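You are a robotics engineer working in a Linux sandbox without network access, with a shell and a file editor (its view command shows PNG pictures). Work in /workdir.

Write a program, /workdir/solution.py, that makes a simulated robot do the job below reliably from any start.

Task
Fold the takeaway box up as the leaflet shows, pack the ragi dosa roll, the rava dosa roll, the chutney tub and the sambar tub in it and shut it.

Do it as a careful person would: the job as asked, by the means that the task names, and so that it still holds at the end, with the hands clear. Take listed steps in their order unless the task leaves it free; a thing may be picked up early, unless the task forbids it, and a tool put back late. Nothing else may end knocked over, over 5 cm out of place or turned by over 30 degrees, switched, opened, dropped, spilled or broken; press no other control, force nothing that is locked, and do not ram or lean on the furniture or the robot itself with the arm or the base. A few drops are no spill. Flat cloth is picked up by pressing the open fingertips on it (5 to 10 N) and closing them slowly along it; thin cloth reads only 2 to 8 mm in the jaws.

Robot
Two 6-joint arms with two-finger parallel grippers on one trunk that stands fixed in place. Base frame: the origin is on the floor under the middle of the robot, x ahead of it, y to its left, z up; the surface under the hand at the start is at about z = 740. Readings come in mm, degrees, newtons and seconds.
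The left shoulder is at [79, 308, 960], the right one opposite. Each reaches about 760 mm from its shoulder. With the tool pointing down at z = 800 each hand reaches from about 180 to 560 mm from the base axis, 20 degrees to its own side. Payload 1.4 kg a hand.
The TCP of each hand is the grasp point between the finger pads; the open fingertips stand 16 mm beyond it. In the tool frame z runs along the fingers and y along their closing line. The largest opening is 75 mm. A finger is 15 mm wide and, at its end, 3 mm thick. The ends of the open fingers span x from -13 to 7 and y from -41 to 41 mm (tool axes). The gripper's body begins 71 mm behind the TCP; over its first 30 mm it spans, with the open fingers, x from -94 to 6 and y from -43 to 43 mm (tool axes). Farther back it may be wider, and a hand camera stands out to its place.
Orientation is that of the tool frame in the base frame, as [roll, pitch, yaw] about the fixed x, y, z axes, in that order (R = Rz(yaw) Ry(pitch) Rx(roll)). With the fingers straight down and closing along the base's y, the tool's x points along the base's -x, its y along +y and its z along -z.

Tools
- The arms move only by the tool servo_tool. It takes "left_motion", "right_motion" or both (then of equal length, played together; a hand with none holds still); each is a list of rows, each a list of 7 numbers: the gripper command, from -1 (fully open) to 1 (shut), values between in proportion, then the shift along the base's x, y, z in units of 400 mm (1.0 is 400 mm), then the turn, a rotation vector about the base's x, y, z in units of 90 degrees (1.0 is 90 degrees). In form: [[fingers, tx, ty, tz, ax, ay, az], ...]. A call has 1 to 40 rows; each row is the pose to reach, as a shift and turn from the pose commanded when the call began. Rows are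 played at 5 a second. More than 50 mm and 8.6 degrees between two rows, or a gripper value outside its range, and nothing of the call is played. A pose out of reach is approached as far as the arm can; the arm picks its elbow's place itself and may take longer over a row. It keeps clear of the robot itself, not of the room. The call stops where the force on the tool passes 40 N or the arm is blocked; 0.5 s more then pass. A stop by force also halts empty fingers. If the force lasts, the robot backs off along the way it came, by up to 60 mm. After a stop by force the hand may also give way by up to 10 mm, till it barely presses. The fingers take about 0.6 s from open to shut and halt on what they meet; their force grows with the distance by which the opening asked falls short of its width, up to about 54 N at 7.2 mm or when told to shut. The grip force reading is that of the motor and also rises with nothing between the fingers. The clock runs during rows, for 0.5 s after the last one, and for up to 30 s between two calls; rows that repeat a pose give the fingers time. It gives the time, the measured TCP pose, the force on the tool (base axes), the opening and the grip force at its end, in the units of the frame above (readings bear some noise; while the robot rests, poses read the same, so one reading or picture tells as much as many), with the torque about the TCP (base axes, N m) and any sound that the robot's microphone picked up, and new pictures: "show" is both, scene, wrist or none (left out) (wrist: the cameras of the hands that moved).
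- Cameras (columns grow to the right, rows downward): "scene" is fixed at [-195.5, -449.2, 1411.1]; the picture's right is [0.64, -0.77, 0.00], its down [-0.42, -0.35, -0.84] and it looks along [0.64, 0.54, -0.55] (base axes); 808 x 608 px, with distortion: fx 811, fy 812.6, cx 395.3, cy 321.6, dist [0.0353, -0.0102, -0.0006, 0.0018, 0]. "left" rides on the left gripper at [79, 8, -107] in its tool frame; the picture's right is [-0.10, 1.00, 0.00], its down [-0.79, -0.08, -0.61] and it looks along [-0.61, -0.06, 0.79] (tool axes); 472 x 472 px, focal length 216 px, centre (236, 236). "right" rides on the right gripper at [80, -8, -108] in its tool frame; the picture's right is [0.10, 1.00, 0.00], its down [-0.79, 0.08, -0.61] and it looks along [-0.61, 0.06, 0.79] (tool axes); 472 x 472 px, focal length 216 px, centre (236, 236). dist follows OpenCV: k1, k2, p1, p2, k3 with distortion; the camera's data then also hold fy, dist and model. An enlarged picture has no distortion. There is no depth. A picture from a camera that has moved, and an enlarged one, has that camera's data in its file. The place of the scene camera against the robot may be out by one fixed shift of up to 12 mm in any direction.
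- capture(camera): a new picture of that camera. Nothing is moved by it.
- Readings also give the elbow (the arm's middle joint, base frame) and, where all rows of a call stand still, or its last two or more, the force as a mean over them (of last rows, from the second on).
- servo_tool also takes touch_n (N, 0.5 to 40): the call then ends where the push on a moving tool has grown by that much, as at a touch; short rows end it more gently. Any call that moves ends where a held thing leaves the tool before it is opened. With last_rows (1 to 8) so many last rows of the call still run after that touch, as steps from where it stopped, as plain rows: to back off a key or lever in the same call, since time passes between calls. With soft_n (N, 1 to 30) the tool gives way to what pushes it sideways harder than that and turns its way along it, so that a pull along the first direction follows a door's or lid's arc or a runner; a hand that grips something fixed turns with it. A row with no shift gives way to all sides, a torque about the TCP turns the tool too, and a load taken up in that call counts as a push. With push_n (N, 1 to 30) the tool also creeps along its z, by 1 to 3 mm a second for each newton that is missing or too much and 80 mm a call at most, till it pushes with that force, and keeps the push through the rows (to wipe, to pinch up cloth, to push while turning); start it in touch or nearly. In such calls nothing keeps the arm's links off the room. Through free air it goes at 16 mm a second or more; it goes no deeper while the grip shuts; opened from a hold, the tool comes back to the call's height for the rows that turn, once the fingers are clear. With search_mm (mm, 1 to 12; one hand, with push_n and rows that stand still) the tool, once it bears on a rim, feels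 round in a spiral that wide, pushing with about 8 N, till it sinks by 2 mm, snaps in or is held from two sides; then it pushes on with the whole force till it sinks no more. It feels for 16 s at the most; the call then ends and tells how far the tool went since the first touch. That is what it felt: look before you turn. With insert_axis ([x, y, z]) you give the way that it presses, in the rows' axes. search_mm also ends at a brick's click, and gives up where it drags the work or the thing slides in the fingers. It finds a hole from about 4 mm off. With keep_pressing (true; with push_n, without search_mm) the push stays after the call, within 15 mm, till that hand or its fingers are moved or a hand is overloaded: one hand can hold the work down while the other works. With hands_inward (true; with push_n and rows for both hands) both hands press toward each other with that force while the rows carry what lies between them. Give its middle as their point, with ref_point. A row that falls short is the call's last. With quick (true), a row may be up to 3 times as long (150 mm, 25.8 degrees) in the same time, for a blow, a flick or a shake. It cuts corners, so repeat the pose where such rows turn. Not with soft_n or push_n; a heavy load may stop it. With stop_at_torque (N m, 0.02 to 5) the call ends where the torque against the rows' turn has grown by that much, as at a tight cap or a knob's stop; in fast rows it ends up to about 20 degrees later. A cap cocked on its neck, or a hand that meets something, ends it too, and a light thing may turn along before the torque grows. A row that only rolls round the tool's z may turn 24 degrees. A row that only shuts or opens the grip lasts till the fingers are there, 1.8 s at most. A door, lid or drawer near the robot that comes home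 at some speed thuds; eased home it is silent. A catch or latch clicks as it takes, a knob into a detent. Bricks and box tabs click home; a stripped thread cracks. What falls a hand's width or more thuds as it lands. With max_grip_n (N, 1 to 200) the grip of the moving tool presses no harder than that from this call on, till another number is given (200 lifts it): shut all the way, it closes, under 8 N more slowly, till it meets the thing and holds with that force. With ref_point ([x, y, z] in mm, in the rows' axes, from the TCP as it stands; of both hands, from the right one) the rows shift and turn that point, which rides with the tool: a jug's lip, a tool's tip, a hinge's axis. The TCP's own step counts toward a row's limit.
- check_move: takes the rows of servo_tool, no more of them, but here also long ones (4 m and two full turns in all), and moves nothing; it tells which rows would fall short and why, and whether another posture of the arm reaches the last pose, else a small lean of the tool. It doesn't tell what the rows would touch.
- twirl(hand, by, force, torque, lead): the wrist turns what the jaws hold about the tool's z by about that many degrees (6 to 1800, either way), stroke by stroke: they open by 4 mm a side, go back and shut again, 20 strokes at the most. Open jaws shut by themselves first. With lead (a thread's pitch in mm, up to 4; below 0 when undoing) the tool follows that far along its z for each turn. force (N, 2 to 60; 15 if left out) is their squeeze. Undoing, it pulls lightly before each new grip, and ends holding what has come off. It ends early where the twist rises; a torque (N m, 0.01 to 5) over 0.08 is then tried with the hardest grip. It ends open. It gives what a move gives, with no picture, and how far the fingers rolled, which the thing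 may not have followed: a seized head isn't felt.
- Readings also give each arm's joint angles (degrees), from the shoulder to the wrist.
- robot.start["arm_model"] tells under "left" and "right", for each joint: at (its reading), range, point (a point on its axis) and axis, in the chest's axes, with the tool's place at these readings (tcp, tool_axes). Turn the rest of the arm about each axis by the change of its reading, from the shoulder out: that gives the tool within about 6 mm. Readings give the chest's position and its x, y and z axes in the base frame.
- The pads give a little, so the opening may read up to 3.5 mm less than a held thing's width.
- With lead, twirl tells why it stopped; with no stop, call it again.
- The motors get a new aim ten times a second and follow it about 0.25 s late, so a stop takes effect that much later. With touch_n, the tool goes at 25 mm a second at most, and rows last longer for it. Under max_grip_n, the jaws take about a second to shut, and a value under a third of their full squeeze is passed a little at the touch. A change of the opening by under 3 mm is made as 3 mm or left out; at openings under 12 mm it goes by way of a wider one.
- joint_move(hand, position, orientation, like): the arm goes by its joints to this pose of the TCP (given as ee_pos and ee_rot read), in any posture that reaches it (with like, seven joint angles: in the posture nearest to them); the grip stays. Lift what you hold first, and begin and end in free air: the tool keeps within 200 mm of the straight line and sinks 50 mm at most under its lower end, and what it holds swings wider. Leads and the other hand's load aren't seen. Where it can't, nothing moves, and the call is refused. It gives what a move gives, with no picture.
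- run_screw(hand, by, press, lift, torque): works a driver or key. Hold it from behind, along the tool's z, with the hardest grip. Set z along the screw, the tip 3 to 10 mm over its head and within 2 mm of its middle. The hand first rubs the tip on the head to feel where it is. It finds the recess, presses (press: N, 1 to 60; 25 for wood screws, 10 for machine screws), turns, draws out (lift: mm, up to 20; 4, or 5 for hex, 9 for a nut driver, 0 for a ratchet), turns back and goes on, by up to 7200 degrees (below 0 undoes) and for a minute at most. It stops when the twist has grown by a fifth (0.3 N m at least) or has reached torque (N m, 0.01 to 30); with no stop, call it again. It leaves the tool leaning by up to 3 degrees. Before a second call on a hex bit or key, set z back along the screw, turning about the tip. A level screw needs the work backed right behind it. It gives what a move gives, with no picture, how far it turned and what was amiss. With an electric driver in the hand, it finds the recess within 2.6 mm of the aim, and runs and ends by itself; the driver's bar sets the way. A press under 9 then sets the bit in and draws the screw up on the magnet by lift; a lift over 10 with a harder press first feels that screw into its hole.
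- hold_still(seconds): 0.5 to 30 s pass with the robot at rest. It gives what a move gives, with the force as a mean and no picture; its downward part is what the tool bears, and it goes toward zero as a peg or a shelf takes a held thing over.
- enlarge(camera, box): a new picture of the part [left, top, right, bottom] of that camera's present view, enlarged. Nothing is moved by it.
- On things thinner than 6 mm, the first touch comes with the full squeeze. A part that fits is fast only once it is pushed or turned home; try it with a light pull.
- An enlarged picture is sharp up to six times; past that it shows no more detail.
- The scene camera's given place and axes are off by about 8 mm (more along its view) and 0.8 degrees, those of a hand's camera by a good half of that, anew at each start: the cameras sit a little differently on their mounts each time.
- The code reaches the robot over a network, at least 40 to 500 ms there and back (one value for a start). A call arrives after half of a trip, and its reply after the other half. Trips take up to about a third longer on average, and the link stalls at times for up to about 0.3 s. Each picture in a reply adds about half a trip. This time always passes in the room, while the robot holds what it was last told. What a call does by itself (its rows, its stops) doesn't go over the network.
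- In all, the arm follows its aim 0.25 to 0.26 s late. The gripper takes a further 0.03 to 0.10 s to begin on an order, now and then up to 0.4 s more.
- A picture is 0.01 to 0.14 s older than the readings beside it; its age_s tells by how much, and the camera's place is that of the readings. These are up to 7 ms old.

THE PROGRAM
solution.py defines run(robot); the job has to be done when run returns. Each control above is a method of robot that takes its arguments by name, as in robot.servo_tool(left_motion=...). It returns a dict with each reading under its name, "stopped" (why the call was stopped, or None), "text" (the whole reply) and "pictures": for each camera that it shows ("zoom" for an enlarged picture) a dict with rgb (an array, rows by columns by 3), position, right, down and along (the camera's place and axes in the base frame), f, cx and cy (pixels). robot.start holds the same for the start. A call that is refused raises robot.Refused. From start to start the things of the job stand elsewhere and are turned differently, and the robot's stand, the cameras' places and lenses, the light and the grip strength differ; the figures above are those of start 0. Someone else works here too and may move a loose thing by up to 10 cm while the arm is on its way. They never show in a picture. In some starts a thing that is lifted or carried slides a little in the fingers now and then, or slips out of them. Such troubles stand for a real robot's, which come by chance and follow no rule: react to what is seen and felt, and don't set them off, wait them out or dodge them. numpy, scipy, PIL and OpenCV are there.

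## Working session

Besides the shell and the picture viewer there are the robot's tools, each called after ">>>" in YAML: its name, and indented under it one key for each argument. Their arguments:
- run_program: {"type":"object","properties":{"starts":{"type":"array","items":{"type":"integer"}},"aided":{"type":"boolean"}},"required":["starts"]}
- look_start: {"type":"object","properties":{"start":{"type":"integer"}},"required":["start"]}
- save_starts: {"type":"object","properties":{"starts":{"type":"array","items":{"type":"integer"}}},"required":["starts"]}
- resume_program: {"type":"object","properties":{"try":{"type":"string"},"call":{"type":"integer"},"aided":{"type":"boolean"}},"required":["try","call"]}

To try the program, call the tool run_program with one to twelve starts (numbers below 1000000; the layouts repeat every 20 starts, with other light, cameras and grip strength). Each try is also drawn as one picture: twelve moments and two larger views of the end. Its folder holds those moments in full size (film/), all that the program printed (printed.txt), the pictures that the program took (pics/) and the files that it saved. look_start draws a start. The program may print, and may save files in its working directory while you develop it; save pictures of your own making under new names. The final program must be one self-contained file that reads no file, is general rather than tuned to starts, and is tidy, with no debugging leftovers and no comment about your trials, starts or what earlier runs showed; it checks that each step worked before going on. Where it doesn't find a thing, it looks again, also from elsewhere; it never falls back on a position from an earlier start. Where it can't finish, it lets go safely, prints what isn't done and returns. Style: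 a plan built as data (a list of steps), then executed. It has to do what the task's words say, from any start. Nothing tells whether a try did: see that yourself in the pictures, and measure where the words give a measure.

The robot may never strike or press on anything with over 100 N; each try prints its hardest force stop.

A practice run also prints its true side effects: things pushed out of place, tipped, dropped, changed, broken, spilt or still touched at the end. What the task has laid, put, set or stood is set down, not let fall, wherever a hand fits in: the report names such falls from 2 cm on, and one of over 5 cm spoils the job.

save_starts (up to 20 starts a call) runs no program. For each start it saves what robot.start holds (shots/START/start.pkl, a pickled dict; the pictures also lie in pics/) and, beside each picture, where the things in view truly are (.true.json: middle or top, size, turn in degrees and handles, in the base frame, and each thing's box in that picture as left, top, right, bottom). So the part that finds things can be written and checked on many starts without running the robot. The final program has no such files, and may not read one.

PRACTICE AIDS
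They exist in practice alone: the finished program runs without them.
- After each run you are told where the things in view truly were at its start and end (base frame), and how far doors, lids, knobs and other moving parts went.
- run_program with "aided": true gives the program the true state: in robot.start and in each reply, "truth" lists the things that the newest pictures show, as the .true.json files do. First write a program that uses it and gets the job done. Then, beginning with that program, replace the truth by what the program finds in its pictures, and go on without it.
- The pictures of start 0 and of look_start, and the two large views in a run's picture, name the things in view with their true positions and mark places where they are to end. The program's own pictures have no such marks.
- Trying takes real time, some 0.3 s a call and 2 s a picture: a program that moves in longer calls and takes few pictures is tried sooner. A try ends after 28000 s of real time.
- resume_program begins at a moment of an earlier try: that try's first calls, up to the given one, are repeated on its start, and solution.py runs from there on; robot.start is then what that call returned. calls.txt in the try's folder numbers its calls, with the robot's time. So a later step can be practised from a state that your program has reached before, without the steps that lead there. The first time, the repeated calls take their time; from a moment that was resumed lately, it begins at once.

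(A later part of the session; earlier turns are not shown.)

```bash
cd /workdir && ls && wc -l s/*.py && cat mk.sh && cat exp.py | head && cat s/g_plan.py
```

```text
__pycache__
exp.py
log.pkl
mk.sh
old
ops.py
pics
runs
s
s_bak1
s_bak2
s_bak3
s_bak4
s_bak5
s_bak6
s_bak7
shots
solution.py
src
start0
tmp
   192 s/a_kin.py
   103 s/b_box.py
   141 s/c_arms.py
   410 s/d_eyes.py
   394 s/e_cell.py
   795 s/f_ops.py
   103 s/g_plan.py
    82 s/z_dev.py
  2220 total
#!/bin/sh
# mk.sh: development build; mk.sh final: the program without its development aids
cd /workdir
if [ "$1" = final ]; then
  cat s/a_kin.py s/b_box.py s/c_arms.py s/d_eyes.py s/e_cell.py s/f_ops.py s/g_plan.py | grep -vE '^\s*(note|note_box|note_state|trace)\(' > solution.py
else
  cat s/a_kin.py s/b_box.py s/c_arms.py s/d_eyes.py s/e_cell.py s/f_ops.py s/g_plan.py exp.py s/z_dev.py > solution.py
fi
python3 -m py_compile solution.py


# ---------------------------------------------------------------- the plan

# A step works on its parts, in the order that suits the hands, till each one's progress has reached the aim.
# If that fails in so many tries, the least will do. place: where the box had best stand, front wall to the left.
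Step = collections.namedtuple("Step", "what work parts progress aim least tries place")


def angle(cell, name):
    return cell.box.angles[name]


def front_rolled(cell, name):
    rolled = min(cell.box.angles[crease] + 15 * (crease != "front wall") for crease in FRONT_CREASES)
    return rolled if cell.arms.clicks >= 2 else min(rolled, 82)


def lid_lowered(cell, name):
    angles = cell.box.angles
    allowance = 10 * (lid_turn(cell.box) > 143)  # so far down, a wing is hard to see, and splayed wide unless it is inside
    return min(angles["back wall"] + 8, angles["lid"] + 36, *(angles[name] + allowance for name in panels("wing")))


def lid_shut(cell, name):
    total = lid_turn(cell.box)
    allowance = np.clip(6 * (total - 171), 20, 45)  # the lower the lid, the flatter what is left outside has to lie
    return min(total - 90, *(cell.box.angles[name] + allowance for name in ("lid flap", *panels("wing"))))


def packed(cell, name):
    return -misplacement(cell, name)


def panels(ending):
    return [name for name in NAMES if name.endswith(ending)]


PLAN = [
    Step("stand the side walls up", SideFold, panels("side"), angle, 84, 78, 6, (390, 40, 170)),
    Step("fold the four ears in", ear_fold, panels("ear"), angle, 82, 76, 4, (390, 40, 180)),
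    Step("roll the front wall over the ears", FrontFold, ["front wall"], front_rolled, 84, 80, 3, (390, 40, 180)),
    Step("raise the back wall and the lid", BackFold, ["back wall"], angle, 32, 24, 3, (390, 100, 180)),
    Step("fold the lid's wings", wing_fold, panels("wing"), angle, 62, 52, 3, (365, 0, 270)),
    Step("fold the lid's flap", flap_fold, ["lid flap"], angle, 60, 50, 3, (365, 0, 270)),
    *(Step(f"pack the {name}", Pack, [name], packed, -11, -22, 5, (365, 0, 270)) for name in PLACES),
    Step("lower the lid, wings inside", Lower, ["lid"], lid_lowered, 83, 80, 4, (385, 0, 268)),
    Step("shut the lid, flap inside", Shut, ["lid"], lid_shut, 87, 84, 5, None),
]


def carry_out(cell, step):
    tries = dict.fromkeys(step.parts, step.tries)
    BARRED.update({hand: [] for hand in HANDS})
    while todo := [part for part in step.parts if tries[part] and step.progress(cell, part) < step.aim]:
        def best_work(box):
            return max(((step.work(cell, box, part), part) for part in todo), key=lambda pair: pair[0].margin)

        work, part, former, troubled = None, todo[0], cell.box, False
        note_state(cell, step.what)
        try:
            work, part = arrange(cell, best_work, step.place)
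            cell.retries = step.tries - tries[part]
            work.run()
            cell.park()
        except Trouble as trouble:
            print(f"{part}: {trouble}")
            troubled = True
            cell.retreat()
        tries[part] -= 1
        try:
            cell.survey(work.loose if work else (), former, troubled or tries[part] < step.tries - 2)
        except Trouble as trouble:
            print(f"looking at the box: {trouble}")
            cell.retreat()
            cell.survey(work.loose if work else (), former, True)
        if part in PLACES and part not in cell.loads():
            cell.seek(part)
        note(f"{cell.arms.reading['t']:.0f}s", AB(part), f"{step.progress(cell, part):.0f}", *([f"({TRUTH[part]['now']:.0f})"] if "now" in TRUTH.get(part, {}) else []), same_line=True)
    if min(step.progress(cell, part) for part in step.parts) < step.least:
        raise Trouble("it did not come out as it should")


def run(robot):
    cell, steps = Cell(robot), list(PLAN)
    try:
        for offset in (0, 60, -50):
            try:
                cell.explore(offset)
                break
            except Trouble as trouble:
                print(f"looking round: {trouble}")
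                cell.retreat()
        else:
            raise Trouble("the things of the job were not found")
        cell.mirrored = abs(wrap(cell.box.yaw)) < 90
        while steps:
            carry_out(cell, steps[0])
            steps.pop(0)
        print("The box is folded, packed and shut.")
    except Trouble as trouble:
        cell.retreat()
        print(f"Stopped, as {trouble}. Not done: " + "; ".join(step.what for step in steps))
```

```bash
cd /workdir && cat s/e_cell.py
```

```text
# ------------------------------------------------------------ the workplace

GOOD = 14.0  # margin with which a planned move counts as safe
STAND = 165.0  # the robot's stand reaches out this far over the table
UNSEEN = 530.0  # the hands go no farther out before the table has been seen
SURE = 0.6  # how well a picture has to bear the box out


def fan(leans, azimuths=range(0, 360, 30), cameras=range(0, 360, 30)):
    """Tool axes that point down, or lean from that, in every direction."""
    ways = [(0, 0)] * (0 in leans) + [(lean, a) for lean in leans if lean for a in azimuths]
    lean, azimuth, camera = np.array([(*way, c) for way in ways for c in cameras], float).T
    return aim(mix(-UP, heading(azimuth), lean), heading(camera)), lean


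class Cell:
    """The robot, and what it knows of the table before it."""

    def __init__(self, robot):
        self.robot, self.arms = robot, Arms(robot)
        self.box, self.level, self.table_edge = None, TABLE, 0.0
        self.things, self.packed = {}, {}  # those on the table, and the (u, v, turn) of those in the box
        self.fixtures = np.array(list(itertools.product([UNSEEN], range(-700, 701, 20), TABLE + np.arange(0, 360, 20))))
        self.mirrored = False  # whether the blank lay with its front wall to the right
        self.cameras = {}  # each hand's tint and mount
        self.retries = 0  # how often the present piece of work has been tried in vain
        self.last_had = None  # where to look first for a thing that is neither among those on the table nor in the box

    def contents(self, box=None):
        box = box or self.box
        return {name: Thing(name, *box.at(u, v)[:2], box.yaw + yaw, TABLE + CARD) for name, (u, v, yaw) in self.packed.items()}

    def loads(self):
        return {**self.things, **self.contents()}

    def forget(self, name, place):
        self.things.pop(name, None), self.packed.pop(name, None)
        self.last_had = np.r_[place[:2], TABLE]

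    def clutter(self, *without):
        """Points on all that is neither the box nor in it."""
        return np.vstack([self.fixtures] + [thing.points for name, thing in self.things.items() if name not in without])

    def tree(self, box=None, without=()):
        box_points = [] if box is None else [box.points(without)]
        return cKDTree(np.vstack([self.clutter()] + box_points))

    def travel(self, hand, tip, R, width):
        self.arms.travel(hand, tip, R, width, self.tree(self.box), self.level)

    def park(self, *hands):
        for hand in hands or HANDS:
            if norm(self.arms.sent(hand)[0] - PARKED[hand][0]) > 5:
                self.travel(hand, *PARKED[hand], self.arms.jaws[hand])

    def vantage(self, hand, points, wanted, distances=(300, 360, 420), camera=180):
        """Bring a hand's camera to where it sees these points along a wanted direction; False if it can't."""
        R = np.tile(fan((0, 10, 20, 30, 40, 50), range(0, 360, 20))[0], (len(distances), 1, 1))
        distance = np.repeat(distances, len(R) // len(distances))
        sight = mix(R[..., 2], -R[..., 0], 11)
        eyes = (points.min(axis=0) + points.max(axis=0)) / 2 - times(distance, sight)
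        tips = eyes - R @ CAMERA
        balls, margin = body(hand, tips, R, OPEN)
        tree = cKDTree(np.vstack([self.tree(self.box).data, points]))
        room = np.minimum(arm_gap(balls, self.arms.balls(OTHER[hand])), clearance(balls, tree) - 15)
        margin = np.minimum(np.minimum(margin, room), tips[:, 2] - self.level - 60)
        x, y, z = np.moveaxis((points[::len(points) // 80 + 1] - eyes[:, None]) @ R, -1, 0)
        shown = ((x < 0.14 * z) & (x > -0.55 * z) & (np.abs(y) < 0.8 * z - 0.6 * x)).mean(axis=1)
        score = 80 * shown - 40 * norm(sight - wanted) + 4 * R[..., 0] @ heading(camera) - 0.08 * distance
        best = np.argmax(score + 10 * np.minimum(margin, 15))
        if margin[best] > 5:
            self.arms.travel(hand, tips[best], R[best], OPEN, tree, self.level)
        return margin[best] > 5

    def picture(self, hand):
        picture = self.robot.capture(camera=hand)["pictures"][hand]
        return picture, hand, self.arms.joints(hand), self.arms.balls(OTHER[hand])

    def look(self, hand):
        return View(*self.picture(hand), *self.cameras[hand])

    def sweep(self, offset=0):
        """Pictures of the whole table."""
        pictures = []
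        for hand, s in zip(HANDS, (1, -1)):
            self.park(OTHER[hand])
            for x, y in ((560, 430 + offset), (290, 430 + offset), (290, 110 + offset), (560, 110 + offset)):
                row = np.linspace([x, s * y - 300, TABLE], [x, s * y + 300, TABLE], 21)
                if self.vantage(hand, row, unit(row[10] - [230, s * (0.8 * y + 30), 1120]), (340 + 0.2 * x,)):
                    pictures.append(self.picture(hand))
        self.park()
        return pictures

    def explore(self, offset):
        """Find the blank, the things and the leaflet, and learn from the blank how cameras and joints are off."""
        self.box, pictures, views = None, self.sweep(offset), []
        for hand in HANDS:
            tint = tint_of([picture for picture, by, _, _ in pictures if by == hand])
            own = [picture for picture in pictures if picture[1] == hand]
            mounts = np.array([View(*picture, tint, np.zeros(3)).mount_error() for picture in own])
            self.cameras[hand] = tint, np.ma.median(np.ma.masked_invalid(mounts), axis=0).filled(0)
            views += [View(*picture, *self.cameras[hand]) for picture in own]
        card = [(from_above(views, lambda view: view.card - 0.5, TABLE), stencil(420, blank_shape))]
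        guess, found = match(card, range(0, 360, 5))[0], []
        for place in (guess, match(card, guess[2] + np.arange(150, 211, 5))[0]):
            box = calibrate(Box(*place, TABLE), views)
            found.append((likeness(box, views), box))
        self.box = calibrate(max(found, key=lambda pair: pair[0])[1], views)
        self.take_stock(views)
        for hand, s in zip(HANDS, (1, -1)):
            for azimuth, camera in ((-90, 90), (-20, 270)):
                if self.vantage(hand, self.box.points(), mix(-UP, heading(s * azimuth), 35), (280, 320), s * camera):
                    views.append(self.look(hand))
            self.park(hand)
        self.box = calibrate(self.box, views)
        if min(fits(self.box, view) for view in views) < SURE:
            raise Trouble("the pictures do not agree on where the blank lies")
        self.take_stock(views)

    def take_stock(self, views):
        missing = [name for name in LOOKS if not self.spot(name, views, 0.43)]
        known = np.vstack([self.box.points()] + [thing.points for thing in self.things.values()])
        self.table_edge, self.fixtures = read_table(views, known)
        if missing:
            raise Trouble(f"the {missing[0]} is not to be seen")

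    def spot(self, name, views, least=0.5):
        """Note where the pictures show a thing, on the table or in the box; False if they don't."""
        known = self.loads()
        place, score = spot(name, views, [known[other].foot[:2] for other in known if other != name and "platter" not in (name, other)])
        note("spot", name[:4], place, round(float(score), 2), quiet=True)
        if score < least:
            return False
        box, platter = self.box, self.things.get("platter")
        u, v, _ = (np.r_[place[:2], TABLE] - box.origin) @ np.column_stack([box.U, box.V, UP])
        self.things.pop(name, None), self.packed.pop(name, None)
        if abs(u) < SIDE_U and abs(v) < END_V and box.angles["inner wall"] > 60:
            self.packed[name] = u, v, place[2] - box.yaw
        else:
            on_platter = name != "platter" and platter and norm(place[:2] - platter.foot[:2]) < 70
            self.things[name] = Thing(name, *place, TABLE + (4 if on_platter else 0))
        return True

    def seek(self, name):
        """Look for a thing from above: where it was last had, then all over the table."""
        points = self.last_had + 110 * heading(np.arange(0, 360, 30))
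        for hand in sorted(HANDS, key=lambda hand: norm(self.last_had - SHOULDER[hand])):
            found = self.vantage(hand, points, -UP, (290, 340)) and self.spot(name, [self.look(hand)])
            self.park(hand)
            if found:
                return
        if not self.spot(name, [View(*picture, *self.cameras[picture[1]]) for picture in self.sweep()]):
            raise Trouble(f"the {name} is not to be seen")

    def survey(self, loose=(), former=None, thorough=False):
        """Look the box over from both sides, and from farther off if it is not as expected or things went wrong.

        former: the box before the last piece of work, which may have come to nothing.
        """
        guesses, views = [self.box] + ([former.moved(*self.box.place)] if former else []), []
        for distances, lean in (((300, 360, 420), 30), ((440,), 12), ((400,), 45)):
            for hand in HANDS:
                toward = unit((self.box.origin - SHOULDER[hand]) * [0.4, 1, 0])
                if self.vantage(hand, np.vstack([box.points() for box in guesses]), mix(-UP, toward, lean), distances):
                    views.append(self.look(hand))
                self.park(hand)
            if thorough and lean == 30:
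                continue
            self.box = find_again(guesses, views, loose)
            note_box("survey", self, views)
            support = [fits(self.box, view) for view in views] or [0]
            if min(support) > 0.75:
                break
            locked = min(guesses[0].angles[name] for name in FRONT_CREASES) > 75
            guesses, loose = guesses + [self.box], [*loose, *(LID_CREASES if locked else ALL_CREASES)]
        if np.mean(support) < SURE + 0.05:
            self.box = guesses[0]
            raise Trouble("the box cannot be made out")
        for name in PLACES:
            if self.box.angles["back wall"] > 25 and self.box.angles["lid"] < 50:
                self.spot(name, views)

    def confirm(self, hand, *loose, held=None, sure=SURE):
        """See from where a hand stands now just how the box lies to it."""
        view = self.look(hand)
        others = [thing.points for thing in self.contents().values() if self.box.angles["lid"] < 50]
        view.hide(np.vstack(others + [view.eye if held is None else held]), 10)
        box = refine(self.box, [view], (12, 9, 7, 5, 4, 3), dict.fromkeys(loose, 4.0), drift=10)
        note_box("confirm", self, [view], box)
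        if fits(box, view) < sure or norm(box.origin - self.box.origin) > 30:
            raise Trouble("the box is not where it was")
        self.box, self.arms.bias[hand] = box, view.error[3:]

    def retreat(self):
        """Let go, take both hands away from whatever they are at, and park them."""
        arms, tree = self.arms, self.tree(self.box)
        for hand in sorted(HANDS, key=lambda hand: -arms.pose(hand)[0][2]):
            tip, R = arms.pose(hand)
            width = min(arms.width(hand) + 26 * (arms.grip(hand) > 1 and arms.width(hand) > 0.8), OPEN)
            ways = unit([-R[:, 2], UP - R[:, 2], UP, *(UP + heading(a) for a in range(0, 360, 45))])
            balls, margin = body(hand, tip + times([[25], [50], [75]], ways), R * np.ones((3, len(ways), 1, 1)), width)
            room = np.minimum(clearance(balls, tree), arm_gap(balls, arms.balls(OTHER[hand]))).clip(max=25).mean(axis=0)
            if clearance(body(hand, tip, R, width)[0], tree) > 40 and tip[2] > self.level + 60:
                continue
            for way in ways[np.argsort(-room - 3 * np.minimum(margin.min(axis=0), 0) + np.arange(len(ways)).clip(max=3) * 2)][:4]:
                with contextlib.suppress(Trouble):
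                    arms.go(hand, (arms.pose(hand)[0], R, width), step=15, rest=3, max_grip_n=200)
                    arms.go(hand, (tip + 75 * way,), step=15)
                    break
        for hand in HANDS * 2:
            with contextlib.suppress(Trouble):
                self.park(hand)

    def free(self, box, poses):
        """Room round the box at each of these (x, y, yaw), and whether the table bears it there."""
        local = (box.points()[::5] - box.origin) @ np.column_stack([box.U, box.V, UP])
        x, y, yaw = np.asarray(poses, float).T
        tree, room = self.tree(), np.full(len(x), 30.0)
        for u, v, z in local:
            points = np.c_[x + u * cos(yaw) - v * sin(yaw), y + u * sin(yaw) + v * cos(yaw), np.full(len(x), self.level + z)]
            room = np.minimum.reduce([room, tree.query(points, distance_upper_bound=30)[0], points[:, 0] - STAND + 60 * (z < 15)])
        borne = x - SIDE_U * np.abs(cos(yaw)) - END_V * np.abs(sin(yaw)) - self.table_edge + 30
        return np.minimum(room, borne)


def judge(hand, tips, R, widths, forces, tree):
    """Balls that a hand sweeps in a piece of work, as it is and as it is commanded, and its least margin."""
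    balls, margin = body(hand, tips, R, widths)
    aimed, aimed_margin = body(hand, *pushing(hand, tips, R, forces), widths)
    least = min(margin.min(), aimed_margin.min() + 8, clearance(balls, tree).min() * 2)
    return np.concatenate([balls, aimed]), least


class Hold:
    """One hand's shut fingers pressing the box to the table, or standing as a stop for it, while the other works."""
    AXES, LEANS = fan((0, 15, 28, 40))

    def __init__(self, cell, box, hand, spots, work, weight, later=(), push=0 * UP, facing=0 * UP):
        """facing: for a stop, the way from it to the box."""
        self.cell, self.hand, self.weight, self.box, self.aside = cell, hand, weight, box, -16 * facing
        tips = np.repeat(box.at(*np.transpose(spots), CARD * (1 - norm(facing))), len(self.AXES), axis=0)
        R = np.tile(self.AXES, (len(spots), 1, 1))
        tips += times(overhang(R), UP) - times(overhang(R, facing), facing)
        cost = np.tile(self.LEANS, len(spots)) * 0.3 + np.repeat(np.arange(len(spots)), len(self.AXES))
        balls, margin = body(hand, tips, R, 0)
        self.margin = -100.0
        keep = margin > 0
        if not keep.any():
            return
        tips, R, cost, balls, margin = tips[keep], R[keep], cost[keep], balls[keep], margin[keep]
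        aimed_tips, aimed_R = pushing(hand, tips, R, -weight * UP - push)
        aimed, aimed_margin = body(hand, aimed_tips, aimed_R, 0)
        tree = cKDTree(np.vstack([cell.clutter()] + [state.points(without=("base",)) for state in (box, *later)]))
        for lift in (45, 90):
            margin = np.minimum(margin, body(hand, tips + self.aside + UP * lift, R, 0)[1] + 10)
        margin = np.minimum(margin + 10, aimed_margin + 15)
        for sweep in (balls, aimed):
            margin[margin > 0] = np.minimum(margin[margin > 0], arm_gap(sweep[margin > 0], work) + 10)
        for lift in (0, 30, 60, 90):
            margin[margin > 0] = np.minimum(margin[margin > 0], 2 * clearance(balls[margin > 0] + self.aside + UP * lift, tree, True))
        best = np.argmax(np.minimum(margin, 26) - cost - 0.12 * norm(aimed_tips - tips) - 100 * (margin <= 0))
        self.margin, self.tip, self.R = margin[best], tips[best], R[best]

    def against(self, push):
        """The row that holds the box against the other hand's push."""
        return pushing(self.hand, self.tip, self.R, -self.weight * UP - 0.6 * push * [1, 1, 0])

    def down(self, sure=SURE):
        cell, hand = self.cell, self.hand
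        cell.travel(hand, self.tip + self.aside + UP * 90, self.R, 0)
        cell.confirm(hand, sure=sure)
        shift, spin = self.box.change_to(cell.box)
        tip = spin @ self.tip + shift
        cell.arms.go(hand, (tip + self.aside + UP * 40,), (tip + self.aside + UP * 8,), (tip + UP * 8,), step=16)
        cell.arms.go(hand, pushing(hand, tip - UP * 2, self.R, -7 * UP), step=5, rest=1)
        self.tip = cell.arms.pose(hand)[0]
        cell.arms.go(hand, self.against(0 * UP), step=8)

    def off(self):
        self.cell.park(OTHER[self.hand])
        tip = self.cell.arms.pose(self.hand)[0]
        self.cell.arms.go(self.hand, (tip, self.R), (tip + UP * 8,), (tip + self.aside + UP * 10,), (tip + self.aside + UP * 90,), step=16)


class Lane:
    """The upright plane across a crease, in which a hand pushes a panel over: x runs inward, z up."""

    def __init__(self, cell, hand, crease, inward, camera):
        self.cell, self.hand, self.crease, self.inward = cell, hand, crease, inward
        self.camera, self.hold = camera, None
        self.drag = 0.0  # the push that it takes to lower the hand through free air

    def point(self, x, z):
        return self.crease + times(x, self.inward) + times(z, UP)

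    def pose(self, x, z, lean, width, finger=-1):
        """The hand's pose with its outer (-1) or inner (1) finger at a point."""
        R = aim(mix(-UP, self.inward, lean), self.camera * np.cross(self.inward, UP))
        return self.point(x, z) - times(finger * width / 2, mix(self.inward, UP, lean)), R

    def judge(self, rows, tree):
        """Rate rows of (x, z, lean, opening, push inward, push up)."""
        x, z, lean, width, push, lift = np.array(rows, float).T
        return judge(self.hand, *self.pose(x, z, lean, width), width, times(push, self.inward) + times(lift, UP), tree)

    def finger(self, finger=-1):
        tip, R = self.cell.arms.pose(self.hand)
        return tip + finger * R[:, 1] * np.sign(R[:, 1] @ self.inward) * self.cell.arms.width(self.hand) / 2

    def where(self, finger=-1):
        offset = self.finger(finger) - self.crease
        return np.array([offset @ self.inward, offset[2]])

    def felt(self, finger=-1):
        force = self.cell.arms.force(self.hand, self.finger(finger))
        return np.array([force @ self.inward, force[2] + self.drag])

    def stroke(self, rows, finger=-1, step=9, rest=0, **options):
        """Go through rows of (x, z, lean, opening, push inward, push up) in one go."""
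        forces = [self.inward * row[4] + UP * (row[5] - self.drag) for row in rows]
        paths = {self.hand: [(*pushing(self.hand, *self.pose(*row[:4], finger), force, self.point(*row[:2])), row[3])
                             for row, force in zip(rows, forces)]}
        if self.hold:
            paths[self.hold.hand] = [self.hold.against(force) for force in forces]
        self.cell.arms.move(paths, step, rest, **options)
        trace(self, finger)

    def put(self, x, z, lean, width, force=(0, 0), **options):
        self.stroke([(x, z, lean, width, *force)], **options)

    def track(self, x, z, lean, width, least, most, finger=-1, rest=0):
        """Go to a point, making up for the force met so far, within bounds."""
        self.put(x, z, lean, width, np.clip(self.felt(finger), least, most), finger=finger, rest=rest)

    def feel_table(self, x, lean, width):
        """Lower the outer finger to the table, and count heights from there."""
        below = overhang(self.pose(x, 0, lean, width)[1]) * (width == 0)
        self.put(x, below + 23, lean, width, step=20)
        readings = []
        for z in below + np.arange(18, -17, -2):
            self.put(x, z, lean, width, rest=1)
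            readings.append((self.where()[1] - z, -self.felt()[1]))
            lag, push = readings[-1] - np.median(readings, axis=0)
            if lag > 1.3 and push > 3:
                break
        self.crease = self.crease + UP * (self.where()[1] - below)
        self.drag = np.median(readings, axis=0)[1]


class WallGrip:
    """A hand gripping a standing wall, to shift or tilt the box by it."""

    def __init__(self, cell, box, hands, walls, motion, work=None):
        """motion: the turns and shifts, as (R, t), that the box is to go through."""
        self.cell, self.margin, best = cell, -100.0, -1e9
        turns, shifts = map(np.array, zip(*motion))
        for wall, along in walls:
            _, crease, away, _ = PANELS[wall]
            flat = np.add(crease, np.multiply(away, 28)) + along * np.abs(away[::-1])
            tip = box.on(wall, flat) if wall != "front wall" else box.at(along, -EAR_V, 27)
            line = box.U * away[1] - box.V * away[0]
            tree = cell.tree(box, without=(wall, "wall top", "inner wall") if wall == "front wall" else (wall,))
            for hand, camera, lean in itertools.product(hands, (1, -1), (0, 15, -15, 30, -30)):
                R = aim(mix(-UP, line, lean), camera * line)
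                before, margin = body(hand, tip - np.outer((0, 30, 65), R[:, 2]), R * np.ones((3, 1, 1)), 44)
                balls, on_way = body(hand, turns @ tip + shifts, turns @ R, 10)
                after = body(hand, turns[-1] @ (tip - 60 * R[:, 2]) + shifts[-1], turns[-1] @ R, 30)[1]
                margin = min(margin.min(), on_way.min(), after)
                if margin < 0:
                    continue
                others = body(OTHER[hand], *PARKED[OTHER[hand]], OPEN)[0] if work is None else work
                margin = min(margin + 5, arm_gap(balls, others).min() + 10, 2 * clearance(before, tree).min() + 10)
                score = min(margin, 30) - 0.25 * abs(lean) - 0.02 * abs(along)
                if score > best:
                    best, self.margin, self.hand, self.tip, self.R, self.box = score, margin, hand, tip, R, box
                    self.thickness = 9 if wall == "front wall" else CARD

    def take(self):
        cell, hand = self.cell, self.hand
        cell.travel(hand, self.tip - 65 * self.R[:, 2], self.R, 44)
        cell.confirm(hand)
        shift, spin = self.box.change_to(cell.box)
        self.tip, self.R = spin @ self.tip + shift, spin @ self.R
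        cell.arms.go(hand, (self.tip - 50 * self.R[:, 2], self.R), (self.tip,), step=25)
        cell.arms.go(hand, (None, None, 0), rest=3)
        if not 0.8 < cell.arms.width(hand) < self.thickness + 4:
            raise Trouble("the wall is not in the jaws")

    def let_go(self):
        tip, R = self.cell.arms.sent(self.hand)
        self.cell.arms.go(self.hand, (tip, R, 32), rest=2)
        self.cell.arms.go(self.hand, (tip - 65 * R[:, 2],), step=25)
```

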